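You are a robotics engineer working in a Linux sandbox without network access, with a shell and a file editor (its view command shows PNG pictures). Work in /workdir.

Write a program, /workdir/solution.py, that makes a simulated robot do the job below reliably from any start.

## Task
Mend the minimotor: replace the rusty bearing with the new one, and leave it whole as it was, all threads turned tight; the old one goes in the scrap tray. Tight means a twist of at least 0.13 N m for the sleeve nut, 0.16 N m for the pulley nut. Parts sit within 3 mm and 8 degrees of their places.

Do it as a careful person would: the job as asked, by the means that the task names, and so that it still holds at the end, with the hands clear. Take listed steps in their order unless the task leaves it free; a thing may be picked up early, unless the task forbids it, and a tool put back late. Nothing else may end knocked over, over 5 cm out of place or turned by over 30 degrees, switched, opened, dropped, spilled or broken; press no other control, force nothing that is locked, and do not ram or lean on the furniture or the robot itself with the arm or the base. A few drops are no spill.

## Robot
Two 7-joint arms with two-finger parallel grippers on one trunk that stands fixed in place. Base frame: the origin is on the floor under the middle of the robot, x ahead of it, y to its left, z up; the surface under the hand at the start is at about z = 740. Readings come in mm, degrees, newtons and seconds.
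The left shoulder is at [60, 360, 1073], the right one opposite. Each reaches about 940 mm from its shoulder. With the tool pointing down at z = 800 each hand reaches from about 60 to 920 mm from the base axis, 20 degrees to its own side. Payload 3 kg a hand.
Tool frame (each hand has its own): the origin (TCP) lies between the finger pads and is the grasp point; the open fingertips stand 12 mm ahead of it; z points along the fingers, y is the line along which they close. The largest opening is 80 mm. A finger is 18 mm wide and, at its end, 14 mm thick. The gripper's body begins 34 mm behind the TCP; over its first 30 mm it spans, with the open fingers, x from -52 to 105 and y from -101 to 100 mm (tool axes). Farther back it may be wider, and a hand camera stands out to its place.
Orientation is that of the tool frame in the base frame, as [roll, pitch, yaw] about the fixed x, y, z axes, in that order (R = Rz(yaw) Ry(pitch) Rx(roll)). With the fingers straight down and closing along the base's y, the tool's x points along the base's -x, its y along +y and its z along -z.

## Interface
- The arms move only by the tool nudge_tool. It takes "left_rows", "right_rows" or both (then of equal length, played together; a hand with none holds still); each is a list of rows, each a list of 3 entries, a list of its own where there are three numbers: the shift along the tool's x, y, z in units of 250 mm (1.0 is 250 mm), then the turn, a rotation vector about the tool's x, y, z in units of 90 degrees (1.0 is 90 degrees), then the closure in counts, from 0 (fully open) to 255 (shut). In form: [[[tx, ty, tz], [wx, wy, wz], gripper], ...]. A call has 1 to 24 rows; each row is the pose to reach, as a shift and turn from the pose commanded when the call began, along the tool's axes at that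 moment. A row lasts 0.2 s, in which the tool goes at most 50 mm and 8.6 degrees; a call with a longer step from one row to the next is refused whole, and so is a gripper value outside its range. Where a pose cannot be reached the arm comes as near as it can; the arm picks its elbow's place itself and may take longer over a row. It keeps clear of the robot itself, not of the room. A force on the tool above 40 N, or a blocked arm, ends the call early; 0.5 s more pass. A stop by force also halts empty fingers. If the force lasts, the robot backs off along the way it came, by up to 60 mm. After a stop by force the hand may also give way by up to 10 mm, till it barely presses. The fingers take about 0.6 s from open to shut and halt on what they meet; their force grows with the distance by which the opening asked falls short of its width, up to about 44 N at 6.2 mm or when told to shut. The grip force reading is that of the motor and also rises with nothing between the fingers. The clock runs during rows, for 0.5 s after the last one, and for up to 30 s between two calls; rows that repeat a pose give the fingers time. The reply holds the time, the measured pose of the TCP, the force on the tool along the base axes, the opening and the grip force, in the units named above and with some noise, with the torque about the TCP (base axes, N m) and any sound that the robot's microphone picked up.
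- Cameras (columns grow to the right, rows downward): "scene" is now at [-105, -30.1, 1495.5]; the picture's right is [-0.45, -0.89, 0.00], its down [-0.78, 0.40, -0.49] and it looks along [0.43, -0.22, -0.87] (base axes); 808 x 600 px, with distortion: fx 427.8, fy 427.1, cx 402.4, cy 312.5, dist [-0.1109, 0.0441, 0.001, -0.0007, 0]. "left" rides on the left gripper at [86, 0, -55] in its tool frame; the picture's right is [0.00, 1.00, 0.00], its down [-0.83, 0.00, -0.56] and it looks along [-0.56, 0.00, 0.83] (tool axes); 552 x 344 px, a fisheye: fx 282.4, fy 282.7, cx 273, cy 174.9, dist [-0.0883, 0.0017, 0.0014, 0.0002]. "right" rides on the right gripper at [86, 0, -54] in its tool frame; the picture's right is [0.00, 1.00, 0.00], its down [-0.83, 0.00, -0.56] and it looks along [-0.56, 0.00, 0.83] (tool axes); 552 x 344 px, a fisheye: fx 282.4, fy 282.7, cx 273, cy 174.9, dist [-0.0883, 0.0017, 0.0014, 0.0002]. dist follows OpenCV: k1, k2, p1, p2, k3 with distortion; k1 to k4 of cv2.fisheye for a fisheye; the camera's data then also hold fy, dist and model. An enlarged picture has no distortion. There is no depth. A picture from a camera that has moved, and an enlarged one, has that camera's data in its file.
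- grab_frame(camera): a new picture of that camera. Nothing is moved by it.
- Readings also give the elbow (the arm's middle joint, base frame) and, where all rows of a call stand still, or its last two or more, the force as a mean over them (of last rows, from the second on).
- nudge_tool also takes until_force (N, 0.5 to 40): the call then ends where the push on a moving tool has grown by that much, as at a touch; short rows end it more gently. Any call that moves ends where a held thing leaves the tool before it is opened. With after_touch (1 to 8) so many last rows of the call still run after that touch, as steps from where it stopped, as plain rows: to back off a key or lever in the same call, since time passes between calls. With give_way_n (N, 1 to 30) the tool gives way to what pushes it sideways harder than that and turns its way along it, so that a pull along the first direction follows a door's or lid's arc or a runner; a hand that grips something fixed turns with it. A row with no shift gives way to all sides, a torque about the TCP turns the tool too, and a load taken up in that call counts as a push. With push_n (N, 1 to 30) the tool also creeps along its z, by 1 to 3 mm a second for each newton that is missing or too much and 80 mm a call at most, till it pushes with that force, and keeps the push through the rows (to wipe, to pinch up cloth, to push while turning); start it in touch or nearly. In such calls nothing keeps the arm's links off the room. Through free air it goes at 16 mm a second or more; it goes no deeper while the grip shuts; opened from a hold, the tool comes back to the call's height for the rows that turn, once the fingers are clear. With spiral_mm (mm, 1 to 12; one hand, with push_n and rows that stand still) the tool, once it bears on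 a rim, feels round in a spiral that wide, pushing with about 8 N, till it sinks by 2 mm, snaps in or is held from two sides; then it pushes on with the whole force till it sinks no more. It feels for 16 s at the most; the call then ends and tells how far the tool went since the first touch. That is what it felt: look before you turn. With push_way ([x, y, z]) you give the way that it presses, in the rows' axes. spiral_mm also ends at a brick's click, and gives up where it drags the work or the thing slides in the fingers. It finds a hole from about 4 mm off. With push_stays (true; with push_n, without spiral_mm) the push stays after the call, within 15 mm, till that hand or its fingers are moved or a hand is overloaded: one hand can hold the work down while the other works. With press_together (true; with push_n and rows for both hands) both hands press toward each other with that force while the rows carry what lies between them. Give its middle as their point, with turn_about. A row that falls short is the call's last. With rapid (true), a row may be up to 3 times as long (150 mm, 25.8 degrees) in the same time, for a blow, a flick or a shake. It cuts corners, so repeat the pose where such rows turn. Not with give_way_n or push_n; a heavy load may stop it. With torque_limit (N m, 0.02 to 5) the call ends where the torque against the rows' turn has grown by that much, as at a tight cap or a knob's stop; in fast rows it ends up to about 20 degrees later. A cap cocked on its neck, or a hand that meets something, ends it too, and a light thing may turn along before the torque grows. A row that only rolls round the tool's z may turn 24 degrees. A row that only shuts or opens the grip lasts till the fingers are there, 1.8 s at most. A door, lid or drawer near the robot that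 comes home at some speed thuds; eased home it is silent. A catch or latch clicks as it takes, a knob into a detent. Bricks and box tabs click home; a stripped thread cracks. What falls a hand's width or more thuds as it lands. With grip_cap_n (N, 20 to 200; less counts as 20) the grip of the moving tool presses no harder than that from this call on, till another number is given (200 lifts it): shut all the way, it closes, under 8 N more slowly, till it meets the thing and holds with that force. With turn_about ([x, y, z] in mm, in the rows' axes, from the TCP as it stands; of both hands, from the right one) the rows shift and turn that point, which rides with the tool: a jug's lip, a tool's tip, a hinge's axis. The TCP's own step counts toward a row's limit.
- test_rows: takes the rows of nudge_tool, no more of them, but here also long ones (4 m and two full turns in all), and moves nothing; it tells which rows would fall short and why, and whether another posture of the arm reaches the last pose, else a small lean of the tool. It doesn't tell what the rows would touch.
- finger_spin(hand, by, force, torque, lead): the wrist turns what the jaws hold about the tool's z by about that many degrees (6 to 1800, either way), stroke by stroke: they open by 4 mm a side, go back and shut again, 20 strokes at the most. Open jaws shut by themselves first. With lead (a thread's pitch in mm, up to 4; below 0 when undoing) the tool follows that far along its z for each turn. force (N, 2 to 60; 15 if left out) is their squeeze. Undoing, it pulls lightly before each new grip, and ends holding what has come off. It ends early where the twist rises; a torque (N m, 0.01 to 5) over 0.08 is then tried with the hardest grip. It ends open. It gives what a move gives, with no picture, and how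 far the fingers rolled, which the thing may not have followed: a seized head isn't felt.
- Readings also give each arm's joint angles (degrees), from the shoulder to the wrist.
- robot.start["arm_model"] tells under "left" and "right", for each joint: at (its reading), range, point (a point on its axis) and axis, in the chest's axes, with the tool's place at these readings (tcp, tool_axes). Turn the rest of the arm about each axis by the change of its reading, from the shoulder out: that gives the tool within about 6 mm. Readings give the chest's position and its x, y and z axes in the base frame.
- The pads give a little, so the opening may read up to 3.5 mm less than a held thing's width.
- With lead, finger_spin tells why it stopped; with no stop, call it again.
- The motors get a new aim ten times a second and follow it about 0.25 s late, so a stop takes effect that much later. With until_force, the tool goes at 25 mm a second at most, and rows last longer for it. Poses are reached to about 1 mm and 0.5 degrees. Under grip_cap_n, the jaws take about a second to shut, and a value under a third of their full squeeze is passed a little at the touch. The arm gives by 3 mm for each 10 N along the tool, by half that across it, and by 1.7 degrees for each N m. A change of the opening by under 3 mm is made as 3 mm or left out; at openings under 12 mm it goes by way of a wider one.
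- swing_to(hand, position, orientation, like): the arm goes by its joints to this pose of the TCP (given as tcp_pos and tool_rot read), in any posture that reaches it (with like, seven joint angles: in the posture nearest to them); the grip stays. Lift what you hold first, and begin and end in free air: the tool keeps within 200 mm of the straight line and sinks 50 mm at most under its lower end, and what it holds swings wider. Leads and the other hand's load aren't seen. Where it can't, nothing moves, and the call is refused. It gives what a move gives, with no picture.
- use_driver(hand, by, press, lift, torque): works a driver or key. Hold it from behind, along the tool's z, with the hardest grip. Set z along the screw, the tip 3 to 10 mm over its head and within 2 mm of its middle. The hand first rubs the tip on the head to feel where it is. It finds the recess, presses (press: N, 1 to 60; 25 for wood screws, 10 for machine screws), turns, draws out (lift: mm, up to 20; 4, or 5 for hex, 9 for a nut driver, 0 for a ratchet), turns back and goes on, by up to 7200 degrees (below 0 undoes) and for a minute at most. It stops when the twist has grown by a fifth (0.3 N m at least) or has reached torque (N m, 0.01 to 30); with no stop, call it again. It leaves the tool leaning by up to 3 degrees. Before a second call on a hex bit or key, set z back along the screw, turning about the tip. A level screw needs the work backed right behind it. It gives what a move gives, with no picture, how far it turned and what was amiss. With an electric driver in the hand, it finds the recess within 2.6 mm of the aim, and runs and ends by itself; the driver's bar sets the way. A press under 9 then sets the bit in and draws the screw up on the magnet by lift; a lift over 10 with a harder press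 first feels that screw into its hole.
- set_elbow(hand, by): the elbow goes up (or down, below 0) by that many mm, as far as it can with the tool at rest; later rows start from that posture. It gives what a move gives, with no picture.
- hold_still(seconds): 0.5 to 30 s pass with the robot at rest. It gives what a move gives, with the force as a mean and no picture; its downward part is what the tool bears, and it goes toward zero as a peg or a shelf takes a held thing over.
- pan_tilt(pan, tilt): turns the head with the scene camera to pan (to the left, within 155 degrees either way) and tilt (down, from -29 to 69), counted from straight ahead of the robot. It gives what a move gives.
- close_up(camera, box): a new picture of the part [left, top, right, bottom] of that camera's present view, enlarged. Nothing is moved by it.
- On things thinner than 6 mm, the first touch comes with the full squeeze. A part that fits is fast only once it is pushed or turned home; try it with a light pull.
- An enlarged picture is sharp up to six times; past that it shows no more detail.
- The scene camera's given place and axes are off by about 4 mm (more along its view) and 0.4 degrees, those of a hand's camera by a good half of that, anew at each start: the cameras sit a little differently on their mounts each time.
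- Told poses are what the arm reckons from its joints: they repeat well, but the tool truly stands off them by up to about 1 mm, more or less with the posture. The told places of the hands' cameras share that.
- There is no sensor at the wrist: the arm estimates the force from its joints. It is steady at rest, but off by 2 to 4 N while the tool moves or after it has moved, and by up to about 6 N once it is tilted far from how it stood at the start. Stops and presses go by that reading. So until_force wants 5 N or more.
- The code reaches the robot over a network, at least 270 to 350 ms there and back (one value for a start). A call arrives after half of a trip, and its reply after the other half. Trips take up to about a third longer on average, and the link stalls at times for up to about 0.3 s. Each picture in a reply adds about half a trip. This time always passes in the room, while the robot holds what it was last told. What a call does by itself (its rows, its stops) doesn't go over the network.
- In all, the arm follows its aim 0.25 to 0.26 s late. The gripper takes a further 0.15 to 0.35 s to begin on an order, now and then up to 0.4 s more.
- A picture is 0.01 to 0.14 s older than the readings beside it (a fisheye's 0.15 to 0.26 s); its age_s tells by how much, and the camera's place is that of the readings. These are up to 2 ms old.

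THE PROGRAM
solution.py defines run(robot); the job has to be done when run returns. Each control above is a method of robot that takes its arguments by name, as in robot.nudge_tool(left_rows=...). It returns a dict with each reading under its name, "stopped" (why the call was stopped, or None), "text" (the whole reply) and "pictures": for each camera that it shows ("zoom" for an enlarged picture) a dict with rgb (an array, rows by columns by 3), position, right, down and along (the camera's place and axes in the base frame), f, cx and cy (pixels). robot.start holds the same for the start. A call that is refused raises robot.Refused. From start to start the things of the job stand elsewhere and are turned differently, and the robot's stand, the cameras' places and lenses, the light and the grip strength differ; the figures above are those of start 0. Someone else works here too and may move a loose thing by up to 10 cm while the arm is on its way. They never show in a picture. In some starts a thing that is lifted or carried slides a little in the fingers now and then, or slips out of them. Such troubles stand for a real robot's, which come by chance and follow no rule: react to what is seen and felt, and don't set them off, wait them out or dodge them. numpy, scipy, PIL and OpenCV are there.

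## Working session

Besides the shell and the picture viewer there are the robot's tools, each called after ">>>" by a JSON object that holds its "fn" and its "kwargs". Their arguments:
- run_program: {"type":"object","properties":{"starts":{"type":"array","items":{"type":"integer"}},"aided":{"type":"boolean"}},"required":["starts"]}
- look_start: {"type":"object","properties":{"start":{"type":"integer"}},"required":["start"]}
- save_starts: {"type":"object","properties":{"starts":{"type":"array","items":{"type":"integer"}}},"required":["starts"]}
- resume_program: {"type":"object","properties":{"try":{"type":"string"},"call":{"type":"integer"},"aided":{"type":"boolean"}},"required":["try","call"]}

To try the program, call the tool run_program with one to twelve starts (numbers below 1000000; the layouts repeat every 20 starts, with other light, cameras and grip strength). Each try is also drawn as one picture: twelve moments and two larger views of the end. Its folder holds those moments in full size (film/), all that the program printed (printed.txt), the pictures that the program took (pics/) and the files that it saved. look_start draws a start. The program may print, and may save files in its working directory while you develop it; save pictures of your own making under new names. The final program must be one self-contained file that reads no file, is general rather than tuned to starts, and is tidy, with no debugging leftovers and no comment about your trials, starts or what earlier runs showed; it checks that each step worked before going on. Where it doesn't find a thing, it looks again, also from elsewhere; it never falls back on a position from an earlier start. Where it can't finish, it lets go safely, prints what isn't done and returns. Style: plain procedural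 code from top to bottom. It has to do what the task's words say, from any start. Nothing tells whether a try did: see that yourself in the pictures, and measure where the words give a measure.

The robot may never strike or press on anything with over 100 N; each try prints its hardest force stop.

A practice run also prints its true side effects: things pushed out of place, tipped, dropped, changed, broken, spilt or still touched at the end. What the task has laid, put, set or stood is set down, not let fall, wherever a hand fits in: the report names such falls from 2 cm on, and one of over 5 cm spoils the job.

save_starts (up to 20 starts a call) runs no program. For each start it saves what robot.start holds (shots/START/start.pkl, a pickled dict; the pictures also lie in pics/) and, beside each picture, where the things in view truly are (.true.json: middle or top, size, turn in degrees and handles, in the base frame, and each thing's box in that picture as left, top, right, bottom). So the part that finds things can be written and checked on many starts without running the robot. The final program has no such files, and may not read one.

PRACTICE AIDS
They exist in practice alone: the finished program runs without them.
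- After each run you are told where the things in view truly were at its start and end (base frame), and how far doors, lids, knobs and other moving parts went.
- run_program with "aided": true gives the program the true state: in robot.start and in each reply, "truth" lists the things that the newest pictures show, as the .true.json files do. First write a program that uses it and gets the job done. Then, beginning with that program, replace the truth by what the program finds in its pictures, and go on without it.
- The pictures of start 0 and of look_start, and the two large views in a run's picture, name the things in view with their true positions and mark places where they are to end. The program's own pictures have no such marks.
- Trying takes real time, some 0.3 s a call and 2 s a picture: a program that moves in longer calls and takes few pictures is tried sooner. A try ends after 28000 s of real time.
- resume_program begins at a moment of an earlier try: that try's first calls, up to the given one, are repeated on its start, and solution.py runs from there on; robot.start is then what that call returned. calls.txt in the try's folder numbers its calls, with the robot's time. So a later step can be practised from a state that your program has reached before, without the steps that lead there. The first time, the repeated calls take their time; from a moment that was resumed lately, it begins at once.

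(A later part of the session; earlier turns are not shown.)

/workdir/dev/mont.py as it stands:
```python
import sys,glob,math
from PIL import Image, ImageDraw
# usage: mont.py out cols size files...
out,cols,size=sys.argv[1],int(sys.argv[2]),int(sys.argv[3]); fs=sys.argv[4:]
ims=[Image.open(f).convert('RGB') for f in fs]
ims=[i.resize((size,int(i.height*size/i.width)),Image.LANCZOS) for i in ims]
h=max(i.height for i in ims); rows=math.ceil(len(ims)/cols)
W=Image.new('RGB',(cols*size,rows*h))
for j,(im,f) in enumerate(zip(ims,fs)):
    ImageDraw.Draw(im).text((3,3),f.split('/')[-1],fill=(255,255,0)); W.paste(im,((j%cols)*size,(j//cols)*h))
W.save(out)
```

```bash
cd /workdir && sed -n 900,1250p dev/main.py
```

```text
def sight_stud(robot, hand, place):
    """A place over a stud, set right by how the stud stands."""
    stud, foot = dict(shape=[(0, 0), (2.5, 0), (2.5, 15), (1.5, 16), (0, 16)]), hand["motor"][2] + STUD_TOP - 16
    guess = at_height(place, foot)
    picture = look(robot, hand, raised(guess, 8), 20)
    pose, met = match(picture, outline(picture, stud, guess), [guess], grid(1.5, 0.3), LEVEL)
    return np.r_[pose[:2], place[2:]] if met > SEEN else place


def sight(robot, hand, part, guess):
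    """The pose of a part that stands near a guessed pose; None if it isn't seen there."""
    picture = look(robot, hand, middle_of(part, guess), size_of(part) + 10)
    pose, _ = match(picture, outline(picture, plain(part), guess), [guess], grid(6, 0.4), LEVEL)
    pose = with_turn(picture, part, np.r_[pose[:2], guess[2:]])
    _, met = refine([(picture, outline(picture, part, pose))], pose, LEVEL)
    return pose if met > SEEN_NEAR and is_blue(picture, pose) == ("blue" in part) else None


def measure_grip(robot, hand):
    """See how the held part sits in the fingers, as it was taken or slid or tipped since; tells if it was seen."""
    part = hand["holds"]
    spread = (5, 5, 5, 2, 2, 3 if "holes" in part else 0.01)
    for _ in range(2):
        guess = held_pose(hand)
        picture = look(robot, hand, middle_of(part, guess), size_of(part) + 14)
        edges = outline(picture, part, guess)
        pose, met = match(picture, edges, [guess], grid(2, 0.2, *picture["axes"].T[:2]), spread)
        if met < 0.5:
            x, y, z = hand["axes"].T
            tipped = [thing_pose(hand["tcp"] + about(y, a) @ (guess[:3] - hand["tcp"]), about(y, a) @ thing_axes(guess))
                      for a in range(-20, 21, 5)]
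            shifts = np.array([grid(9, 0.6, x, z) + aside * y for aside in (-1, -0.5, 0, 0.5, 1)])
            pose, met = best_fit([(pose, met + 0.05), match(picture, edges, tipped, shifts, spread)])
        if met > SEEN_NEAR:
            note_grip(hand, pose if "holes" in part else with_turn(picture, part, pose))
            return True
        play(robot, hand, still(hand, 2))
    return False


def view_from_above(robot, job, part, point, slant, radius):
    """A picture of a point from straight above, or slanted towards the motor; None if it is out of reach."""
    hand, choices = job[part["hand"]], []
    inwards = bearing_of(job["board"][:2] - point[:2]) if slant else pose_of(hand)[3]
    for yaw in YAW_STEPS:
        pose = np.array([0, 0, TRAVEL, yaw, 34 - slant])
        eye = pose[:3] + tool_axes(pose) @ hand["mount"]["position"]
        ray = tool_axes(pose) @ hand["mount"]["axes"][:, 2]
        pose[:2] = (point - eye + ray * (eye[2] - point[2]) / ray[2])[:2]
        if pose[0] > NEAREST:
            choices.append((abs(wrapped(yaw - inwards)) + abs(yaw - pose_of(hand)[3]) / 4, pose, 69))
    pose, _ = best_choice(robot, job, part, choices)
    if pose is None:
        return None
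    try:
        travel(robot, hand, pose)
    except OutOfReach:
        return None
    set_jaws(robot, hand, 80)
    return look(robot, hand, point, radius)


def credit(job, part, pictures, pose, agreed):
    """The pictures' agreement with a pose: none if the part can't be there, and less for each doubt."""
    points = np.concatenate([surface(part, pose)] + [placed(rim(r, z), pose)[:, 0] for r, z in part["shape"]])
    height = lowest(part, pose) - ground(job, middle_of(part, pose))
    blue = any(is_blue(picture, pose) for picture in pictures)
    if height < -4.5 or gap_to(obstacles(job, part, BODY_TOP - 20), points) < -3 or blue > ("blue" in part):
        return 0
    square = min(abs(pose[4] - tilt) for tilt in RESTS) < 5
    borne = (square and height < 4.5) or gap_to(obstacles(job, part), points) < 3
    doubts = [blue < ("blue" in part), not borne, 0.25 * (not square), 0.4 * (height < -2.2),
              0.4 * (height > 4.5 and pose[4] > 5)]
    if part["shape"] is PULLEY:
        doubts.append(any(mark_turn(picture, pose) is not None for picture in pictures) != (pose[4] < 90))
    return agreed * max(tint_fits(picture, part, pose) for picture in pictures) * 0.5 ** sum(doubts)


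def settled(job, part, pose):
    """A pose that is nearly upright, or nearly on the ground, made exactly so."""
    middle = middle_of(part, pose)
    pose = centred(part, middle, turned(pose[3])) if pose[4] < 5 else pose
    height = lowest(part, pose) - ground(job, middle)
    return raised(pose, -height) if height < 4.5 else pose


def ways_to_lie(job, part, picture, poses, best):
    """What one picture leaves open: these poses or level either way up, nearer or farther, or at rest on the ground.

    Each is given as guesses, shifts to try them at, and how far the part may sway.
    """
    middle, ways = middle_of(part, best), []
    ray, levels = middle - picture["position"], []
    for tilt in (0,) if "two_faced" in part else (0, 180):
        level = centred(part, middle, about([0, 1, 0], tilt))
        levels.append(match(picture, outline(picture, plain(part), level), [level], grid(4, 0.4), LEVEL)[0])
    for pose, sway in [(pose, (0.01, 0.01)) for pose in levels] + [(pose, (8, 8)) for pose in poses]:
        depths = np.arange(-0.12, 0.12, 0.001)[:, None] * (middle_of(part, pose) - picture["position"])
        ways.append(([pose], depths, sway))
    for tilt in RESTS[1:]:
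        if abs(tilt - best[4]) < 25:
            lying = [centred(part, middle, turned(best[5] + by) @ about([0, 1, 0], tilt))
                     for by in sorted(range(-9, 10, 3), key=abs)]
            sink = ray * (ground(job, middle) - lowest(part, lying[0])) / ray[2]
            ways.append(([shifted(pose, sink) for pose in lying], grid(5, 0.4), (8, 0.01)))
    return ways


def sightings(robot, job, part, point):
    """What may be the part in the patch round a point, each seen from two sides, as (pose, credit)."""
    first = view_from_above(robot, job, part, point, 0, 75 + size_of(part))
    if first is None:
        return
    places = [[fit_freely([first], part, pose) for pose in poses]
              for poses in scan(first, part, np.linalg.norm(point - first["position"]))]
    places = [[(pose, agreed * tint_fits(first, part, pose)) for pose, agreed in fits] for fits in places]
    for fits in sorted(places, key=lambda fits: -best_fit(fits)[1])[:4]:
        pose, agreed = best_fit(fits)
        middle = middle_of(part, pose)
        second = view_from_above(robot, job, part, middle, 28, size_of(part) + 25) if agreed > LIKELY else None
        if second is None:
            continue
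        pictures = [first, second]
        both = [fit_freely(pictures, part, place, sway)
                for guesses, shifts, sway in ways_to_lie(job, part, first, [fit[0] for fit in fits], pose)
                for place in best_places([(p, outline(p, plain(part), guesses[0])) for p in pictures], guesses, shifts)]
        pose, agreed = best_fit((fit[0], credit(job, part, pictures, *fit)) for fit in both)
        if "two_faced" in part and thing_axes(pose)[:, 2] @ part["up"] < 0:
            pose = turned_over(part, pose)
        yield settled(job, part, with_turn(first, part, with_turn(second, part, pose))), agreed


def search(robot, job, part):
    """Look for a part that may lie anyhow, patch by patch, first along the way that it was last carried.

    The longer the search has lasted, the less will do; the more grips have missed, the more it takes.
    """
    board, last = job["board"], part.pop("expected", job[part["hand"]]["tcp"])
    ends = [at_height(place, BOARD_TOP) for place in (last, part.get("taken at", last))]
    patches = [spot(board, x, y)[:3] for x in (-190, -70, 70, 170) for y in range(-350, 351, 140)]
    patches += [spot(board, 0, 0, z)[:3] for z in (150, 120, 175)] + [ends[0]] * bool(apart(ends[0], board) > 70)
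    patches.sort(key=lambda p: 1.3 * apart(p, ends[0]) + apart(p, ends[1]) + 150 * (ground(job, p) < BOARD_TOP))
    part["at"], best, enough = None, (None, LIKELY), part["sure"] + 0.04 * max(0, len(part["missed"]) - 2)
    for done, point in enumerate(patches):
        for sighting in sightings(robot, job, part, point):
            best = best_fit([best, sighting])
            if best[1] > enough:
                return best[0]
        if best[1] > max(LIKELY, enough - 0.008 * done):
            break
    if best[0] is None:
        raise Trouble(f"the {part['name']} isn't to be found")
    return best[0]


# ---------------------------------------------------------------- taking a part

def home_of(job, part):
    return spot(job[part["hand"]]["motor"], *part["home"])


def is_home(job, part):
    """Whether a part is in its place on the motor, or somewhere on its thread."""
    at, home, motor = part["at"], home_of(job, part), job[part["hand"]]["motor"]
    in_line = abs(apart(at, motor) - apart(home, motor)) < 3 and apart(at, home) < 12
    return in_line and at[4] < 5 and -3 < at[2] - home[2] < part["thread"] + 2.5


def grip_choices(job, part):
    """Ways to grip a part as it lies: as usual, or so that it can be stood up as far as may be, or else anyhow."""
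    at, choices = part["at"], []
    first = part["yaw"] + (at if "key" in part else job["board"])[3]
    for step in YAW_STEPS:
        yaw, cost = first + step, abs(step) / 30
        ahead, aside, up = thing_axes(at)[:, 2] @ turned(yaw)
        tilt, askew = bearing_of([up, ahead]), np.degrees(np.arcsin(min(abs(aside), 1)))
        if askew < 20:
            off_key = abs(wrapped(step, part.get("key", 15))) > 20
            pose = np.r_[on_axis(at, part["hold"]), yaw, part["lean"] + tilt]
            choices.append((cost + askew / 2 + 20 * off_key, pose, part["width"]))
        for lean in (-38, -32, -24, -12, 0, 20, 35, 44, 50, 58):
            grasps = []
            if askew < 20:
                to_stand = abs(wrapped(lean - tilt - 10))
                effort = 30 + askew / 2 + to_stand / 5 + max(0, to_stand - 45)
                grasps.append((effort, *part["waist"]))
                if "stem" in part and at[4] > 45:
                    grasps.append((effort + (30 if at[4] < 135 else -5), *part["stem"]))
            elif askew > 78:
                grasps.append((300 + abs(lean) / 10 - askew, height_of(part) / 2, height_of(part) - 1))
            for effort, height, width in grasps:
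                point = on_axis(at, height)
                point[2] = max(point[2], lowest(part, at) + 17)
                choices += [(cost + effort + 3 * abs(off), np.r_[point + turned(yaw)[:, 0] * off, yaw, lean], width)
                            for off in (0, -5, 5) + (10 * np.sign(lean),) * (abs(lean) > 30)]
    return [(cost + 40 * sum(np.abs(pose - missed).max() < 10 for missed in part["missed"]), pose, width)
            for cost, pose, width in choices if -45 < pose[4] < 65]


def choose_grip(robot, job, part):
    """The hand's pose for gripping a part and the width that the jaws will read; None for both if there is no room."""
    if is_home(job, part):
        yaw = part["yaw"] + home_of(job, part)[3]
        return np.r_[on_axis(part["at"], part["hold"]), yaw, part["lean"]], part["width"]
    return best_choice(robot, job, part, grip_choices(job, part))


def drag_out(robot, job, part):
    """Press the shut fingertips on a part that lies too tight for a grip, and draw it to where there is room."""
    hand, middle, choices = job[part["hand"]], middle_of(part, part["at"]), []
    low = at_height(middle, lowest(part, part["at"]))
    way = max((35 * turned(angle)[:, 0] for angle in range(0, 360, 15)),
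              key=lambda way: sum(room_at(job, part, low + share * way) / share for share in (0.2, 0.4, 0.7, 1)))
    top = 2 * middle - low + way / 35 * radius_of(part) * 0.4 * (part["at"][4] % 180 < 20)
    for yaw in YAW_STEPS:
        for lean in (-45, -38, -25, 0, 25, 45, 55, 61):
            tip = tool_axes([0, 0, 0, yaw, lean]) @ [-9 * np.sign(lean), 0, 12]
            choices.append((abs(lean) / 5 + abs(yaw) / 30, raised(np.r_[top - tip, yaw, lean], 3), -PLAY))
    pose, _ = best_choice(robot, job, part, choices, lambda pose: clearance(job, part, shifted(pose, way), -PLAY) > 1)
    if pose is None:
        raise Trouble(f"there is no room for the hand at the {part['name']}")
    set_jaws(robot, hand, 0)
    travel(robot, hand, raised(pose, 15))
    slide(robot, hand, raised(pose, -10), 1.5, until_force=6)
    rows = still(hand, 6) + rows_for(hand, line_to(pose_of(hand), shifted(pose_of(hand), way), 2.5))
    play(robot, hand, rows, push_n=8, push_way=(-hand["axes"][2]).tolist())
    move(robot, hand, raised(pose_of(hand), 35), 12)


def go_over(robot, job, part):
    """Bring the open hand over a part, looking for it as need be; returns the pose for gripping it."""
    hand, before = job[part["hand"]], None
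    for _ in range(6):
        if part["at"] is None:
            part["at"] = search(robot, job, part)
        pose, width = choose_grip(robot, job, part)
        if pose is None:
            drag_out(robot, job, part)
        else:
            hand["gauge"] = width
            open_jaws(robot, hand)
            try:
                travel(robot, hand, raised(pose, 35))
            except OutOfReach:
                part["missed"].append(pose)
                continue
            found = sight(robot, hand, part, part["at"])
            if found is not None:
                pose, part["at"] = shifted(pose, found[:3] - part["at"][:3]), found
                return pose
            if before is not None and np.linalg.norm(middle_of(part, before) - middle_of(part, part["at"])) < 5:
                return pose
        before, part["at"] = part["at"], None
    raise Trouble(f"the hand doesn't get at the {part['name']}")


def shut_on(robot, hand, part):
    """Grip a part; the jaws bring it to their middle and square to them."""
    set_jaws(robot, hand, 0)
    if not grips(hand):
        raise Lost(f"the fingers missed the {part['name']}")
    hand["holds"] = part
    axes, middle, across = thing_axes(part["at"]), middle_of(part, part["at"]), hand["axes"][:, 1]
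    askew = axes[:, 2] @ across
    squared = across * np.sign(askew) if abs(askew) > 0.7 else axes[:, 2] - askew * across
    note_grip(hand, centred(part, middle + across * ((hand["tcp"] - middle) @ across),
                            about(np.cross(axes[:, 2], squared), np.degrees(1)) @ axes))


def lift(robot, hand, by, step, force):
    """Lift the held part gently; if it jams, lower it again."""
    start = pose_of(hand)
    if slide(robot, hand, raised(start, by), step, until_force=force):
        slide(robot, hand, start, 2, until_force=8)
        raise Lost(f"the {hand['holds']['name']} jams on its way up")


def take(robot, job, part):
    """Grip a part, unscrewing it if it is on its thread, and lift it clear."""
    hand = job[part["hand"]]
    pose = go_over(robot, job, part)
    part["missed"].append(pose)
    part["taken at"], part["up"] = pose[:3], UP
    move(robot, hand, raised(pose, 25), 10)
    slide(robot, hand, pose, 3, until_force=8)
    if hand["tcp"][2] > pose[2] + 1.5:
        raise Lost(f"the fingers met something at the {part['name']}")
    on_thread = "pitch" in part and is_home(job, part)
    if on_thread:
        unscrew(robot, job, part)
    else:
        shut_on(robot, hand, part)
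        lift(robot, hand, 6, 2, 30)
    on_motor = middle_of(part, part["at"])[2] > BOARD_TOP + BODY_TOP
    lift(robot, hand, max(8, on_motor * (BOARD_TOP + part["mouth"] + 2 - held_pose(hand)[2])), 5, 15)
    part["missed"].pop()
    part["at"] = None
    if on_thread:
        sight_motor(robot, job, hand, True)


# ---------------------------------------------------------------- threads

def roll(robot, hand, moves, pitch=0.0, step=24, **options):
    """Turn the wrist by (angle, shut) moves; above 0 undoes, and shut jaws follow the pitch."""
    rows, angle, rise, jaws = [], 0.0, 0.0, hand["opening"]
    for by, shut in moves:
        count, opening = int(np.ceil(abs(by) / step)), 0 if shut else hand["gauge"] + PLAY
        for change in [0] * (opening != jaws) + [by / max(count, 1)] * count:
            angle += change
            rise += change * pitch / 360 * shut
            rows.append((np.array([0, 0, -rise]), np.array([0, 0, -angle]), opening))
        jaws = opening
    return play(robot, hand, rows, **options)["stopped"]


def strokes(robot, hand, part, count, way):
    """So many strokes, each with a turn back of the open hand; way 1 undoes, -1 does up."""
    stroke = [(way * part["stroke"], True), (-way * part["stroke"], False)]
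    in_a_call = 24 // (part["stroke"] // 12 + 2)
    for done in range(0, count, in_a_call):
        if roll(robot, hand, stroke * min(in_a_call, count - done), part["pitch"]):
            raise Trouble(f"the hand was stopped while turning the {part['name']}")


def strokes_for(part, length):
    return int(length / part["pitch"] * 360 / part["stroke"])


def unscrew(robot, job, part):
    """Turn a nut off its thread; ends holding it, a little lifted."""
    hand, top = job[part["hand"]], home_of(job, part)[2] + part["thread"]
    count = strokes_for(part, top - part["at"][2]) + 1 if part["at"][2] < top - 1 else 0
    part["at"] = at_height(part["at"], top)
    pose = np.r_[on_axis(part["at"], part["hold"]), pose_of(hand)[3], 0]
    for _ in range(8):
        if count:
            roll(robot, hand, [(-part["stroke"], False)])
            strokes(robot, hand, part, count, 1)
            roll(robot, hand, [(part["stroke"], False)])
        move(robot, hand, pose, 3)
        shut_on(robot, hand, part)
        slide(robot, hand, raised(pose, 7), 1.5, until_force=6)
        if hand["tcp"][2] > pose[2] + 3:
            return
        open_jaws(robot, hand)
        move(robot, hand, pose, 3)
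        count = 360 // part["stroke"] + 1
    raise Trouble(f"the {part['name']} doesn't come off its thread")
```

```bash
cd /workdir && sed -n 1250,1600p dev/main.py
```

```text
def screw_on(robot, job, part):
    """Run a nut down from its thread's start, and turn it till the twist has thrice stopped the wrist at once."""
    hand = job[part["hand"]]
    hand["holds"] = None
    yaw, count = pose_of(hand)[3], strokes_for(part, part["thread"]) - 1
    strokes(robot, hand, part, 1, -1)
    move(robot, hand, np.r_[on_axis(part["at"], part["hold"] - 0.5), yaw, 0], 3)
    strokes(robot, hand, part, count - 1, -1)
    part["at"] = at_height(part["at"], home_of(job, part)[2])
    pose = np.r_[on_axis(part["at"], part["hold"]), yaw, 0]
    to_go, signs = part["turn"] - count * part["stroke"], 0
    for _ in range(20):
        move(robot, hand, pose, 3)
        set_jaws(robot, hand, 0)
        if to_go > 0:
            roll(robot, hand, [(-min(to_go + 5, part["stroke"]), True)], part["pitch"], 15)
            to_go -= part["stroke"]
        elif roll(robot, hand, [(-48, True)], 0, 8, torque_limit=part["tight"] + 0.04):
            signs += yaw - pose_of(hand)[3] < 20
            roll(robot, hand, [(-12, True)], 0, 4)
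        else:
            signs = max(0, signs - 1)
        roll(robot, hand, [(yaw - pose_of(hand)[3], False)])
        if signs == 3:
            return
    raise Trouble(f"the {part['name']} doesn't get tight")


# ---------------------------------------------------------------- putting a part down

def let_go(robot, hand):
    open_jaws(robot, hand)
    move(robot, hand, raised(pose_of(hand), 35), 12)


def check_place(robot, job, part, place, tolerance):
    """See that a part stands where it was put."""
    found = sight(robot, job[part["hand"]], part, place)
    part["at"] = found = search(robot, job, part) if found is None else found
    if np.linalg.norm(found[:3] - place[:3]) > tolerance or found[4] > 5:
        raise Lost(f"the {part['name']} doesn't stand where it was put")


def at_rest(job, part, pose):
    """Where a part comes to rest that is let go at a pose: upright, on its side or upside down."""
    rest = centred(part, middle_of(part, pose), thing_axes(np.r_[pose[:4], 90 * round(pose[4] / 90), pose[5]]))
    return raised(rest, ground(job, middle_of(part, rest)) - lowest(part, rest))


def landings(job, part, places):
    """Ways to set the held part down at these places: steadily, and as upright and as low as may be."""
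    hand, choices = job[part["hand"]], []
    *_, first, standing = pose_for(hand, places[0])
    for lean in [standing] * bool(-42 < standing < 62) + list(range(-42, 63, 4)):
        pose = np.array([0, 0, 0, 0, lean], float)
        held = held_pose(hand, pose)
        drop = max(0, lowest(part, held) + 2 - hand_points(hand, pose, hand["gauge"])[:, 2].min())
        rest = round(at_rest(job, part, held)[4])
        off, slack = abs(held[4] - rest), 10 if rest or part["shape"] is SLEEVE else 25
        effort = rest * 0.7 + off + 10 * max(0, off - slack) + 2 * drop
        for step in YAW_STEPS if drop < 15 and off < slack + 8 else []:
            offset = turned(first + step) @ np.r_[middle_of(part, held)[:2], lowest(part, held) - drop]
            choices += [(effort + abs(step) / 30 + rank / 3, np.r_[place[:3] - offset, first + step, lean],
                         hand["gauge"]) for rank, place in enumerate(places)]
    return choices


def set_down(robot, job, part, pose):
    """Lower the held part till it rests and let go; tells whether it was let go."""
    hand = job[part["hand"]]
    travel(robot, hand, raised(pose, 16))
    middle = middle_of(part, held_pose(hand, pose))
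    place = upright(*middle[:2], ground(job, middle), job["board"][3])
    for force in (6, 9):
        measure_grip(robot, hand)
        pose, _ = best_choice(robot, job, part, landings(job, part, [place]), lambda new: abs(new[3] - pose[3]) < 8)
        if pose is None:
            return False
        move(robot, hand, raised(pose, 12), 8)
        slide(robot, hand, raised(pose, -0.5), 1.2, until_force=force)
        if hand["tcp"][2] < pose[2] + 2.5:
            break
        move(robot, hand, raised(pose, 20), 8)
    else:
        return False
    rest = at_rest(job, part, held_pose(hand))
    part["up"] = thing_axes(rest)[:, 2]
    let_go(robot, hand)
    if rest[4] < 5:
        check_place(robot, job, part, rest, 12)
    return True


def free_places(job, part):
    """Places on the hand's half of the board, the roomiest first."""
    side = job[part["hand"]]["side"]
    places = [spot(job["board"], x, y * side) for x in range(-115, 86, 25) for y in range(100, 301, 25)]
    places = [place for place in places if ground(job, place[:3]) == BOARD_TOP and room_at(job, part, place) > 8]
    return sorted(places, key=lambda place: -room_at(job, part, place))[:30]


def room_at(job, part, place):
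    return gap_to(obstacles(job, part), raised(place, 5)[None, :3]) - radius_of(part)


def park(robot, job, part):
    """Set the held part down where a good grip can take it again; tells whether it came by the usual grip."""
    hand = job[part["hand"]]
    usual, own = held_as_usual(hand), spot(job["board"], *part.get("park", (0, 0)))
    places = [own] if usual and room_at(job, part, own) > 8 else []

    def can_be_taken(pose):
        there = dict(part, at=at_rest(job, part, held_pose(hand, pose)), missed=[])
        choices = grip_choices(job, there)
        cheapest = min(cost for cost, _, _ in choices)
        return best_choice(robot, job, there, [c for c in choices if c[0] < cheapest + 12])[0] is not None

    for attempt in range(4):
        if attempt or not places:
            places = free_places(job, part)[5 * max(0, attempt - 1):]
        pose = best_choice(robot, job, part, landings(job, part, places), can_be_taken)[0] if places else None
        if pose is not None and set_down(robot, job, part, pose):
            return usual and part["at"] is not None
    raise Trouble(f"there is no free place for the {part['name']}")


def in_tray(job, part):
    floor = ground(job, middle_of(part, part["at"]))
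    return floor == BOARD_TOP + TRAY_FLOOR and lowest(part, part["at"]) < floor + 4


def scrap(robot, job, part):
    """Set the rusty bearing down in the tray; tells whether it stands there."""
    hand = job[part["hand"]]
    for _ in range(5):
        tray = job["tray"]
        choices = [choice for choice in landings(job, part, [spot(tray, 0, 0, TRAY_FLOOR)]) if choice[0] < 50]
        pose, _ = best_choice(robot, job, part, choices, lambda pose: pose[4] > 15)
        if pose is None:
            return False
        travel(robot, hand, raised(pose, 60))
        seen = find_tray(look_wide(robot, hand), tray, 220)
        job["tray"] = survey(robot)[1] if seen is None else seen
        if seen is not None and apart(seen, tray) < 8:
            return set_down(robot, job, part, pose) and part["at"] is not None
    raise Trouble("the tray isn't to be made out")


# ---------------------------------------------------------------- putting a part back

def seat(robot, hand, place, mouth):
    """Lower the held part onto its stud or the shaft, feeling round where it catches; tells if it is down."""
    move(robot, hand, pose_for(hand, at_height(place, mouth + 4)), 10)
    slide(robot, hand, pose_for(hand, raised(place, -4)), 2, until_force=6)
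    for _ in range(2):
        if held_pose(hand)[2] > place[2] + 2.2:
            play(robot, hand, still(hand, 3), push_n=8, spiral_mm=3, push_way=(-hand["axes"][2]).tolist())
    return held_pose(hand)[2] <= place[2] + 2.2


def press_home(robot, hand):
    """Push the bearing along the shaft, harder each time; tells whether it snapped in."""
    for force in (26, 31, 36):
        start = pose_of(hand)
        reply = play(robot, hand, rows_for(hand, line_to(start, raised(start, -23), 1)), until_force=force)
        if "snap" in reply["text"] or "click" in reply["text"]:
            return True
    return False


def fit(robot, job, part):
    """Put the held part in its place on the motor and make it fast; tells whether its grip allowed that."""
    hand, on_stud, shield_on = job[part["hand"]], part["home"][1] != 0, part["home"][2] > 110
    if not held_as_usual(hand):
        return False
    above = BOARD_TOP + (STUD_TOP if on_stud else SHAFT_TOP) + 16
    travel(robot, hand, pose_for(hand, at_height(home_of(job, part), above)))
    measure_grip(robot, hand)
    if shield_on:
        sight_motor(robot, job, hand, True)
    place, mouth = raised(home_of(job, part), part["thread"]), hand["motor"][2] + part["mouth"]
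    if on_stud:
        place = sight_stud(robot, hand, place)
    for _ in range(4):
        if not held_as_usual(hand):
            return False
        travel(robot, hand, pose_for(hand, at_height(place, mouth + 16)))
        measure_grip(robot, hand)
        if seat(robot, hand, place, mouth):
            break
        lift(robot, hand, max(1, mouth + 5 - held_pose(hand)[2]), 5, 15)
    else:
        return False
    part["at"] = upright(*held_pose(hand)[:2], *place[2:4])
    if "pitch" in part:
        screw_on(robot, job, part)
    if "blue" in part and not press_home(robot, hand):
        note_grip(hand, turned_over(part, part["at"]))      # its faces look alike, but it snaps one way up only
        lift(robot, hand, mouth + 5 - place[2], 3, 30)
        part["at"] = None
        return False
    let_go(robot, hand)
    check_place(robot, job, part, part["at"], 2.5)
    return True


# ---------------------------------------------------------------- the job

def handle(robot, job, part, deliver):
    """Take a part and deliver it; park it for a better grip if need be, and begin again if it gets away."""
    hand = job[part["hand"]]
    part["missed"] = []
    for _ in range(12):
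        try:
            if part["at"] is None:
                part["at"] = search(robot, job, part)
            if deliver is scrap and in_tray(job, part) and choose_grip(robot, job, part)[0] is None:
                return
            take(robot, job, part)
            if deliver(robot, job, part):
                return
            if hand["holds"]:
                park(robot, job, part)
        except Lost as trouble:
            print(f"{trouble}; trying again")
            if len(part["missed"]) > 1:
                part["at"] = None
            let_go(robot, hand)
    raise Trouble(f"the {part['name']} got away again and again")


def get_ready(robot, job):
    job["board"], job["tray"] = survey(robot)
    job["left"]["wall"] = job["right"]["wall"] = job["board"][1] - ELBOW_ROOM
    stand_by(robot, job, job["left"])
    calibrate(robot, job["right"], job["board"])
    stand_by(robot, job, job["right"])
    calibrate(robot, job["left"], at_height(job["right"]["motor"], BOARD_TOP))
    job["board"] = at_height(job["left"]["motor"], BOARD_TOP)
    for part in job["parts"].values():
        if "blue" in part:
            part["expected"] = spot(job["board"], 0, -140)[:3]
        else:
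            part["at"] = home_of(job, part)


def look_inside(robot, job, name):
    """Change hands and measure the open motor from above."""
    hand = job[name]
    stand_by(robot, job, job["left" if name == "right" else "right"])
    for yaw in (60, 20, -30):
        travel(robot, hand, np.r_[hand["motor"][:2], TRAVEL - 20, yaw * hand["side"], LEAN])
        if sight_motor(robot, job, hand, False):
            return
    raise Trouble("the bearing and the studs aren't to be made out")


def plan(robot, job):
    """The job as (what, how) steps."""
    parts = job["parts"]
    outer = [part for part in parts.values() if "park" in part]
    steps = [("find the motor", lambda: get_ready(robot, job))]
    steps += [(f"take off the {p['name']}", lambda p=p: handle(robot, job, p, park)) for p in outer]
    steps += [("look at the rusty bearing", lambda: look_inside(robot, job, "right")),
              ("scrap the rusty bearing", lambda: handle(robot, job, parts["rusty bearing"], scrap)),
              ("press on the new bearing", lambda: handle(robot, job, parts["new bearing"], fit)),
              ("look at the new bearing", lambda: look_inside(robot, job, "left"))]
    steps += [(f"put back the {p['name']}", lambda p=p: handle(robot, job, p, fit)) for p in reversed(outer)]
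    return steps


def withdraw(robot, job):
    """Lower whatever is still held till it rests, let go, and take the hands away."""
    for hand in (job["left"], job["right"]):
        try:
            if hand["holds"]:
                down, hand["holds"] = BOARD_TOP - BOARD_THICKNESS - lowest(hand["holds"], held_pose(hand)), None
                slide(robot, hand, raised(pose_of(hand), down), 3, until_force=6)
            if hand["opening"] == 0:
                open_jaws(robot, hand)
            if "board" in job:
                stand_by(robot, job, hand)
        except (Trouble, robot.Refused) as trouble:
            print(f"The {hand['name']} hand stays where it is: {trouble}")


def run(robot):
    job = dict(parts=make_parts(), left=make_hand(robot, "left", 1), right=make_hand(robot, "right", -1))
    steps = plan(robot, job)
    for done, (what, step) in enumerate(steps):
        try:
            step()
        except (Trouble, robot.Refused) as trouble:
            print(f"Stopped: {trouble}. Not done: {', '.join(what for what, _ in steps[done:])}.")
            break
    else:
        print("The minimotor has its new bearing and is whole again.")
    withdraw(robot, job)
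```

```bash
cd /workdir && python3 dev/story.py 039_start218 500 900 | cut -c1-200 | head -120
```

```text
m111 sight met 0.39 | 506 OUTCOME ok end shield 36s | 511 grip 0,1,125,-60,42 w39 | 
520 DROP rusty bearing at [ -0 1 204] | slip | 875 OUTCOME FAIL rusty bearing from call 511 the rusty bearing isn't to be found | s175 0.40 @-1,-161,6 t0/0 | 883 grip -1,-161,17,-75,42 w39 | 
893 DROP new bearing at [ -0 -160 88] | slip
```

```bash
cd /workdir && cat /tmp/rp.py; sed -n 1,80p dev/sv.py; cat dev/x_drop.py
```

```text
import sys; sys.path.insert(0,'/workdir/dev')
from sv import *
run=sys.argv[1]
for files in list(groups(run))[int(sys.argv[2]):int(sys.argv[3])]:
    ds,job,part,out,asked=replay(files)
    print(files[0][-8:],part['name'],[f"{m:.2f} t{p[4]:.0f} {(M.middle_of(part,p)-job['board'][:3]).round()}" for p,m in out])
# offline replay of recorded search views: sv.py 'RUNGLOB' [verbose]
import sys,time,os; sys.path.insert(0,'/workdir/dev')
from ds import *
def groups(pattern):
    for run in sorted(glob.glob(f'/workdir/runs/{pattern}')):
        cur=None
        if not os.path.exists(run+'/log.txt'): continue
        for l in open(run+'/log.txt'):
            m=re.search(r'view (m\d+) slant (\d+)',l)
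            if not m: continue
            if m[2]=='0':
                if cur: yield cur
                cur=[f'{run}/{m[1]}.pkl']
            elif cur: cur.append(f'{run}/{m[1]}.pkl')
        if cur: yield cur
def job_of(d):
    parts=M.make_parts()
    for n,a in d['ats'].items(): parts[n]['at']=a
    return dict(parts=parts,board=d['board'],tray=d['tray'])
def truths(ds):
    key=ds[0]['part'].replace('left ','').replace('right ','')
    return [np.array(x['centre']) for d in ds for x in (d['truth'] or []) if 'centre' in x and x['name'].endswith(key)]
def replay(files):
    ds=[load(f) for f in files]; job=job_of(ds[0]); part=job['parts'][ds[0]['part']]; asked=[]
    def view(robot,job,part,point,slant,radius):
        if not slant: return ds[0]['picture']
        near=[d for d in ds[1:] if np.linalg.norm((d['point'][:3]-point[:3])[:2])<15]
        asked.append((point,bool(near)))
        return min(near,key=lambda d:np.linalg.norm(d['point'][:3]-point[:3]))['picture'] if near else None
    M.view_from_above=view
    return ds,job,part,list(M.sightings(None,job,part,ds[0]['point'])),asked
if __name__=='__main__':
    for files in groups(sys.argv[1]):
        if len(sys.argv)>2 and not re.search(sys.argv[2],load(files[0])['part']): continue
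        t=time.time(); ds,job,part,out,asked=replay(files); T=truths(ds)
        err=lambda p:min([np.linalg.norm(c-p) for c in T],default=99)
        inview=min([np.linalg.norm(c[:2]-ds[0]['point'][:2]) for c in T],default=999)
        print(files[0][14:-4],part['name'],f'in {inview:.0f} z{ds[0]["point"][2]-757:.0f}',' | '.join(f'{"T" if err(M.middle_of(part,p))<3 else "f"} {m:.2f} e{err(M.middle_of(part,p)):.1f} t{p[4]:.0f}' for p,m in out),
              'unseen',[f'{err(p):.0f}' for p,ok in asked if not ok],f'{time.time()-t:.1f}s',flush=True)

# ---- drop lab: the jaws open at a random row of a carry, once a part; the program has to recover
import random as _rnd
_A = dict(left=None, budget=0)
_play1, _take1, _handle1, _run1 = play, take, handle, run
_CHANCE = dict(_LAB)


def play(robot, hand, rows, **o):
    if _A["left"] is not None and hand["holds"] and not o:
        if _A["left"] < len(rows):
            i = _A["left"]
            rows = rows[:i] + [(s, t, hand["gauge"] + PLAY) for s, t, _ in rows[i:]]
            _A["left"] = None
            _A["budget"] -= 1
            _log("FORCED DROP", hand["holds"]["name"], "at", hand["aim"][0] + hand["aim"][1] @ rows[i][0] - _A["job"]["board"][:3])
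        else:
            _A["left"] -= len(rows)
    return _play1(robot, hand, rows, **o)


def take(robot, job, part):
    _A["left"], _A["job"] = None, job
    _take1(robot, job, part)
    if _A["budget"] > 0:
        if _rnd.random() < _CHANCE.get("pocket", 0):
            hand = job[part["hand"]]
            a = _rnd.uniform(0, 200) * hand["side"]
            place = spot(job["board"], *(turned(a)[:2, 0] * (56 + radius_of(part) + _rnd.uniform(1, 12))), 0)
            pose = pose_for(hand, place)
            travel(robot, hand, raised(pose, 200))
            slide(robot, hand, raised(pose, 150), 10, until_force=10)
            _A["left"] = 0
            move(robot, hand, pose_of(hand))
        _A["left"] = _rnd.randrange(1, 26)


def handle(robot, job, part, deliver):
    key = part["name"].split()[-1] if "sleeve" not in part["name"] else "sleeve"
    _A["budget"] = int(_D["clock"] < _LIMIT - 200 and _rnd.random() < _CHANCE.get(key, 0))
    n, t = _D["n"], _D["clock"]
    try:
        _handle1(robot, job, part, deliver)
        _log("OUTCOME ok", part["name"], f"{_D['clock'] - t:.0f}s")
    except Trouble as e:
        _log("OUTCOME FAIL", part["name"], "from call", n, e)
        _print0("FAIL", part["name"], str(e)[:70])
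        _A["left"] = None
        if key == "shield" or _A.get("building"):
            raise
        hand = job[part["hand"]]
        if hand["holds"]:
            raise
        move(robot, hand, at_height(pose_of(hand), TRAVEL))
    _A["left"] = None
    _A["building"] = _A.get("building") or "blue" in part


def run(robot):
    _rnd.seed(int(abs(robot.start["left_tcp_pos"][0]) * 1000 + robot.start["pictures"]["scene"]["f"] * 1000) + _SEED)
    _run1(robot)


def print(*a, **k):
    if "file" in k:
        return _print0(*a, **k)
    _log("PRINT", *a)
    if "again" not in a[0][-8:]:
        _print0(a[0][:90])


_press1 = press_home


def press_home(robot, hand):
    if _rnd.random() < _CHANCE.get("flip", 0) and not _A.get("flipped"):
        _A["flipped"] = True
        _log("FORCED no snap")
        return False
    return _press1(robot, hand)
```

```bash
cd /workdir && python3 dev/lg.py 039_start218 505 600 2 | cut -c1-220 | head -90
```

```text
505 982.2 . l 4r [558.8, 143.3, 823.8] [-179.9, -42.0, -120.2] F [-1.4, -2.1, -1.7] M [0.26, -0.28, -0.31] w 60.7 g 0.0 j7 26.6 J [57, 44, -49, 114, 73, 81, 27] E [253, 178, 1264]
505 982.2 > check_place end shield [558.81 144.42 757. -0.15 0. 0.] 12
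505 982.2 > sight left end shield [558.81 144.42 757. -0.15 0. 0.]
506 982.2 match m111 sight met 0.39 pose [558.8 143.8 756.71 -0.15 0. 54.13] off [-0.01 -0.63 -0.29 -0. 0. 54.13] cpu 0.1
506 982.2 truth [('end shield', [559.0, 143.0, 773.0], -90.0)]
506 982.2 match m112 with_turn met 0.56 pose [558.8 143.81 756.55 -0.16 0. 52.79] off [0. 0.02 -0.45 -0.01 0. 52.79] cpu 0.1
506 982.2 truth [('end shield', [559.0, 143.0, 773.0], -90.0)]
506 982.2 < sight [558.8 143.81 756.55 -0.16 0. 52.79]
506 982.2 < set_down True
506 982.2 < park True
506 982.2 OUTCOME ok end shield 36s
506 982.2 ===== 7 look at the rusty bearing
506 982.2 > look_inside right
507 985.0 . l 6r [559.1, 142.9, 986.7] [-179.9, -42.0, -120.2] F [-1.4, -2.6, -1.8] M [0.02, -0.36, -0.34] w 60.7 g 0.1 j7 40.1 J [67, 26, -62, 115, 59, 86, 40] E [194, 231, 1341]
508 988.4 . l 12r [559.5, 474.6, 1118.4] [179.8, -0.1, -179.8] F [0.1, -1.9, 1.0] M [0.33, -0.22, -0.14] w 60.7 g 0.0 j7 -25.3 J [100, 18, -119, 120, 16, 70, -25] E [121, 290, 1386]
509 992.5 . r 16r [503.5, -4.4, 986.2] [-179.7, -41.9, 120.0] F [2.0, -0.3, -0.1] M [0.15, 0.59, 0.25] w 80.0 g 0.1 j7 62.1 J [-2, 14, 31, 120, 42, 58, 62] E [205, -321, 1363]
510 993.7 . r 2r [504.3, -4.3, 966.6] [-179.8, -42.0, 119.7] F [1.3, -2.0, -0.6] M [0.35, 0.41, 0.05] w 80.0 g 0.0 j7 60.9 J [-1, 16, 31, 121, 43, 55, 61] E [215, -321, 1358]
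510 993.7 > sight_motor right False
511 993.7 match m113 sight_motor met 0.53 pose [503.17 -3.87 757.02 -0.07 0. 76.33] off [-1.02 0.99 0. 0.31 0. 76.33] cpu 0.1
511 993.7 truth [('rusty bearing', [504.0, -5.0, 871.0], -90.0)]
511 993.7 < sight_motor
511 993.7 ===== 8 scrap the rusty bearing
511 993.7 > handle rusty bearing
511 993.7 > take rusty bearing
511 993.7 > go_over rusty bearing
511 993.7 > choose_grip rusty bearing
511 993.7 < choose_grip ([504.19 -4.86 882.02 -60.07 42.],39)
512 996.0 . r 1r [504.4, -4.3, 966.8] [-179.8, -41.9, 119.7] F [1.5, -1.6, -0.4] M [0.32, 0.41, 0.08] w 49.9 g 0.1 j7 60.9 J [-1, 16, 31, 121, 43, 55, 61] E [215, -321, 1358]
513 997.5 . r 3r [504.0, -5.0, 916.7] [179.7, -41.9, 120.1] F [0.9, -0.3, 0.8] M [0.02, 0.29, 0.19] w 49.9 g 0.1 j7 57.2 J [0, 21, 31, 122, 43, 49, 57] E [242, -319, 1341]
513 997.5 > sight right rusty bearing [504.19 -4.86 865.02 0.04 0. 0.]
514 997.5 match m114 sight met 0.52 pose [503.38 -3.87 865.13 0.04 0. 123.79] off [-0.81 0.99 0.11 0. 0. 123.79] cpu 0.1
514 997.5 truth [('rusty bearing', [504.0, -5.0, 871.0], -90.0)]
514 997.5 < sight [503.38 -3.87 865.02 0.04 0. 0.]
514 997.5 < go_over [503.38 -3.87 882.02 -60.07 42.]
515 999.4 . r 2r [503.5, -3.7, 907.5] [179.7, -41.9, 120.1] F [1.0, 0.3, 1.5] M [-0.15, 0.23, 0.23] w 49.9 g 0.0 j7 56.7 J [0, 22, 30, 122, 43, 48, 57] E [247, -318, 1338]
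516 1002.3 . r 10r {'until_force': 8} [503.7, -3.8, 882.2] [-179.7, -42.1, 119.7] F [1.3, -0.1, 0.4] M [0.14, 0.38, 0.39] w 49.9 g 0.1 j7 55.4 J [1, 26, 30, 121, 43, 46, 55] E [262, -316, 1326]
517 1004.3 . r 1r [503.7, -3.8, 882.3] [-179.7, -42.1, 119.7] F [1.3, -0.1, 0.4] M [0.14, 0.37, 0.4] w 38.9 g 38.6 j7 55.4 J [1, 26, 30, 121, 43, 46, 55] E [262, -316, 1326]
518 1006.1 . r 5r {'until_force': 30} [503.7, -3.5, 887.8] [-179.7, -42.1, 119.7] F [1.3, -1.7, -2.5] M [0.33, 0.32, 0.08] w 38.9 g 39.6 j7 55.8 J [1, 25, 30, 121, 43, 47, 56] E [259, -316, 1328] ['heard: pop']
519 1008.0 . r 5r {'until_force': 15} [503.3, -3.5, 906.1] [179.7, -41.8, 120.1] F [0.8, 0.4, -2.5] M [0.01, 0.33, 0.03] w 38.9 g 38.6 j7 56.5 J [0, 23, 30, 122, 43, 48, 56] E [247, -317, 1337]
519 1008.0 > scrap rusty bearing
520 1008.0 FORCED DROP rusty bearing at [-0.36 1.81 204.48]
521 1010.4 . r 4r [503.2, -4.0, 961.8] [179.8, -42.1, 120.4] F [0.8, -0.6, -0.7] M [0.25, 0.2, 0.04] w 49.9 g 0.0 j7 59.9 J [-1, 16, 31, 121, 43, 55, 60] E [217, -320, 1357]
521 1010.4 ! scrap Lost the rusty bearing slipped out
521 1010.4 PRINT the rusty bearing slipped out; trying again
522 1012.0 . r 4r [502.9, -3.6, 996.6] [179.8, -42.1, 120.4] F [2.0, 1.0, -3.4] M [0.33, 0.55, 0.22] w 49.9 g 0.0 j7 62.2 J [-1, 12, 31, 120, 43, 59, 62] E [198, -321, 1366]
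522 1012.0 > search rusty bearing
524 1013.9 . r 3r [523.3, -40.8, 987.1] [-179.9, -34.4, 119.6] F [0.2, 0.7, -0.9] M [0.02, 0.3, 0.14] w 49.9 g 0.0 j7 65.1 J [-1, 12, 28, 120, 35, 57, 65] E [196, -324, 1368]
525 1015.4 . r 1r [523.2, -40.6, 987.1] [-179.9, -34.3, 119.6] F [0.2, 0.9, -0.9] M [0.01, 0.3, 0.14] w 79.8 g 0.1 j7 65.1 J [-1, 12, 28, 120, 35, 57, 65] E [196, -324, 1368]
526 1015.4 view m115 slant 0 rel [0. 0. 150.] [('rusty bearing', [505.0, -5.0, 872.0], -91.0, 'tilt', 0)]
528 1021.4 . r 15r [479.9, -30.9, 987.0] [-179.7, -6.0, -134.8] F [2.0, -0.9, -2.1] M [-0.04, 0.18, 0.07] w 79.8 g 0.0 j7 -2.5 J [5, 8, 34, 122, -6, 57, -2] E [165, -305, 1377]
529 1021.4 view m116 slant 28 rel [-22.74 -23.6 141.8] [('rusty bearing', [505.0, -5.0, 872.0], -91.0, 'tilt', 0)]
529 1021.4 SIGHTING s116 rusty bearing credit 0.10 pose [487.12 -25.07 905.6 0. 0. 0.] middle [487.12 -25.07 911.6] cpu 3.1
531 1029.0 . r 20r [506.6, -3.4, 987.0] [179.8, -5.8, 22.4] F [0.5, -1.3, -0.4] M [0.12, 0.06, 0.04] w 79.8 g 0.0 j7 -152.8 J [-11, 11, 51, 124, -15, 44, -153] E [184, -319, 1372]
532 1030.3 . r 2r [508.0, -2.5, 986.2] [-179.9, -5.9, 30.0] F [0.5, -0.5, -0.4] M [-0.11, 0.08, -0.06] w 79.8 g 0.0 j7 -160.9 J [-12, 12, 52, 124, -15, 44, -161] E [186, -321, 1372]
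533 1030.3 view m117 slant 28 rel [1.88 1.37 140.56] [('rusty bearing', [505.0, -5.0, 872.0], -91.0, 'tilt', 0)]
533 1030.3 SIGHTING s117 rusty bearing credit 0.15 pose [504.03 -4.57 865.98 0. 0. 0.] middle [504.03 -4.57 871.98] cpu 4.2
535 1036.7 . r 17r [501.5, -94.2, 986.7] [-179.7, -5.7, -90.1] F [1.5, -0.4, -1.1] M [0.02, 0.43, 0.06] w 79.8 g 0.0 j7 -52.1 J [-7, 2, 39, 129, -8, 52, -52] E [143, -317, 1386]
536 1036.7 view m118 slant 28 rel [-2.54 -89.78 148.69] [('rusty bearing', [505.0, -5.0, 872.0], -91.0, 'tilt', 0)]
536 1036.7 SIGHTING s118 rusty bearing credit 0.06 pose [500.67 -101.55 882.83 0. 0. 0.] middle [500.67 -101.55 888.83] cpu 5.8
538 1041.4 . r 7r [523.5, -25.9, 986.9] [179.7, -6.1, -44.9] F [1.2, -0.9, 0.3] M [0.03, 0.12, 0.15] w 79.8 g 0.1 j7 -84.8 J [-7, 13, 46, 120, -20, 52, -85] E [194, -317, 1368]
539 1041.4 view m119 slant 28 rel [20.05 -21.74 146.96] [('rusty bearing', [505.0, -5.0, 872.0], -91.0, 'tilt', 0)]
539 1041.4 SIGHTING s119 rusty bearing credit 0.09 pose [520.82 -30.93 885.36 -77.23 51.7 108.41] middle [519.33 -26.47 889.08] cpu 7.9
541 1046.2 . r 5r [476.5, 22.4, 987.3] [-179.7, -33.9, -45.2] F [1.0, -0.6, -1.2] M [-0.07, -0.03, 0.37] w 79.8 g 0.0 j7 -54.7 J [11, 16, 43, 117, -49, 67, -55] E [189, -277, 1361]
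542 1046.2 view m120 slant 0 rel [0. 0. 120.] [('rusty bearing', [505.0, -5.0, 872.0], -91.0, 'tilt', 0)]
544 1051.1 . r 8r [520.8, -4.6, 987.0] [180.0, -5.8, 0.1] F [0.7, 0.0, -0.3] M [-0.14, 0.13, 0.32] w 79.8 g 0.1 j7 -128.1 J [-10, 14, 50, 121, -20, 47, -128] E [198, -321, 1366]
545 1051.1 view m121 slant 28 rel [1.06 0.15 115.66] [('rusty bearing', [505.0, -5.0, 872.0], -91.0, 'tilt', 0)]
545 1051.1 SIGHTING s121 rusty bearing credit 0.15 pose [504.47 -4.57 867.4 44.91 0. 0.] middle [504.47 -4.57 873.4] cpu 2.8
547 1058.3 . r 20r [424.3, 1.2, 987.0] [180.0, -6.0, -156.9] F [-0.2, -1.3, -2.1] M [0.22, -0.03, 0.2] w 79.8 g 0.0 j7 21.5 J [6, 4, 38, 127, 0, 56, 22] E [139, -300, 1384]
548 1059.9 . r 4r [409.4, 2.8, 986.8] [-180.0, -5.9, -179.9] F [2.5, -1.2, -1.3] M [0.21, 0.4, -0.11] w 79.8 g 0.0 j7 42.1 J [7, 1, 38, 130, 4, 54, 42] E [123, -301, 1388]
549 1059.9 view m122 slant 28 rel [-81.27 7.68 121.36] [('rusty bearing', [505.0, -5.0, 872.0], -91.0, 'tilt', 0)]
549 1059.9 SIGHTING s122 rusty bearing credit 0.08 pose [386.2 9.42 776.63 176.34 79.03 175.5] middle [380.33 9.89 777.78] cpu 4.6
551 1067.5 . r 20r [555.5, -4.1, 986.6] [179.9, -6.0, -23.3] F [-0.9, -0.9, -1.3] M [0.06, 0.09, 0.15] w 79.8 g 0.0 j7 -102.8 J [-8, 21, 48, 112, -26, 53, -103] E [231, -322, 1348]
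552 1069.2 . r 4r [577.4, -4.8, 987.5] [-179.8, -6.1, -0.2] F [0.5, -1.0, -0.7] M [0.15, 0.08, 0.18] w 79.8 g 0.0 j7 -126.2 J [-12, 25, 51, 110, -29, 52, -126] E [248, -333, 1339]
553 1069.2 view m123 slant 28 rel [61.97 0.19 123.77] [('rusty bearing', [505.0, -5.0, 872.0], -91.0, 'tilt', 0)]
553 1069.2 SIGHTING s123 rusty bearing credit 0.04 pose [560.29 -5.16 878.33 179.32 72.07 -0.25] middle [566. -5.19 880.18] cpu 6.2
555 1076.7 . r 20r [407.8, -36.0, 987.0] [180.0, -6.1, -157.3] F [1.9, -0.4, -0.1] M [0.14, 0.38, 0.04] w 79.8 g 0.1 j7 15.6 J [0, -4, 42, 134, 6, 55, 16] E [98, -305, 1393]
556 1077.9 . r 2r [399.5, -37.0, 986.8] [-180.0, -6.0, -164.9] F [0.8, -0.5, -1.1] M [0.2, 0.05, 0.18] w 79.8 g 0.1 j7 21.9 J [0, -6, 42, 136, 8, 54, 22] E [88, -305, 1394]
557 1077.9 view m124 slant 28 rel [-86.41 -26.69 110.1] []
557 1077.9 SIGHTING s124 rusty bearing credit 0.08 pose [384.97 -53.6 777. 179.42 90. 179.42] middle [378.97 -53.54 777.] cpu 7.9
559 1082.7 . r 6r [542.4, 4.1, 986.8] [-179.9, -33.8, -165.2] F [1.8, -2.4, -0.9] M [0.37, 0.28, -0.13] w 79.8 g 0.0 j7 29.6 J [7, 42, 37, 77, -8, 99, 30] E [311, -278, 1266]
560 1082.7 view m125 slant 0 rel [0. 0. 175.] [('rusty bearing', [505.0, -5.0, 872.0], -91.0, 'tilt', 0)]
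562 1088.3 . r 12r [503.1, -80.7, 987.3] [-179.9, -6.3, -90.0] F [1.4, 0.2, -1.5] M [0.01, 0.34, 0.23] w 79.8 g 0.1 j7 -48.0 J [-19, 6, 54, 126, -12, 54, -48] E [159, -324, 1382]
563 1088.3 view m126 slant 28 rel [-1.13 -84.52 162.69] [('rusty bearing', [505.0, -5.0, 872.0], -91.0, 'tilt', 0)]
563 1088.3 SIGHTING s126 rusty bearing credit 0.05 pose [502.64 -90.51 905.32 0. 0. 0.] middle [502.64 -90.51 911.32] cpu 2.7
565 1092.4 . r 5r [496.3, 8.0, 987.3] [179.7, -6.1, -60.0] F [1.0, -1.5, -0.9] M [0.24, 0.04, 0.19] w 79.8 g 0.0 j7 -62.3 J [-11, 17, 56, 118, -24, 57, -62] E [209, -320, 1361]
566 1092.4 view m127 slant 28 rel [0.47 -0.9 175.65] [('rusty bearing', [505.0, -5.0, 872.0], -91.0, 'tilt', 0)]
566 1092.4 SIGHTING s127 rusty bearing credit 0.09 pose [500.49 -4.13 917.09 -0. 0. 0.] middle [500.49 -4.13 923.09] cpu 4.0
568 1096.4 . r 5r [414.5, 99.2, 987.0] [-179.9, -33.7, -59.8] F [0.0, 0.4, 0.7] M [-0.02, 0.03, 0.25] w 79.8 g 0.0 j7 -36.4 J [20, 28, 48, 102, -46, 86, -36] E [226, -233, 1324]
569 1096.4 view m128 slant 0 rel [-69.92 70.08 0.] []
571 1103.0 . r 17r [289.4, -9.3, 987.5] [179.8, -6.0, 180.0] F [0.6, -1.3, -1.9] M [0.04, 0.19, 0.11] w 79.8 g 0.0 j7 36.3 J [5, -21, 50, 146, 26, 55, 36] E [-8, -303, 1387]
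```

```bash
cd /workdir && python3 dev/mont.py view/a.png 3 500 runs/039_start218/m115.jpg runs/039_start218/m117.jpg runs/039_start218/s117_117.jpg runs/039_start218/m120.jpg runs/039_start218/m121.jpg runs/039_start218/m114.jpg; ls runs/039_start218 | grep -E '11[4-7]'
```

```text
m114.jpg
m114.pkl
m115.jpg
m115.pkl
m116.jpg
m116.pkl
m117.jpg
m117.pkl
s116_115.jpg
s116_116.jpg
s117_115.jpg
s117_117.jpg
s118_115.jpg
s119_115.jpg
```

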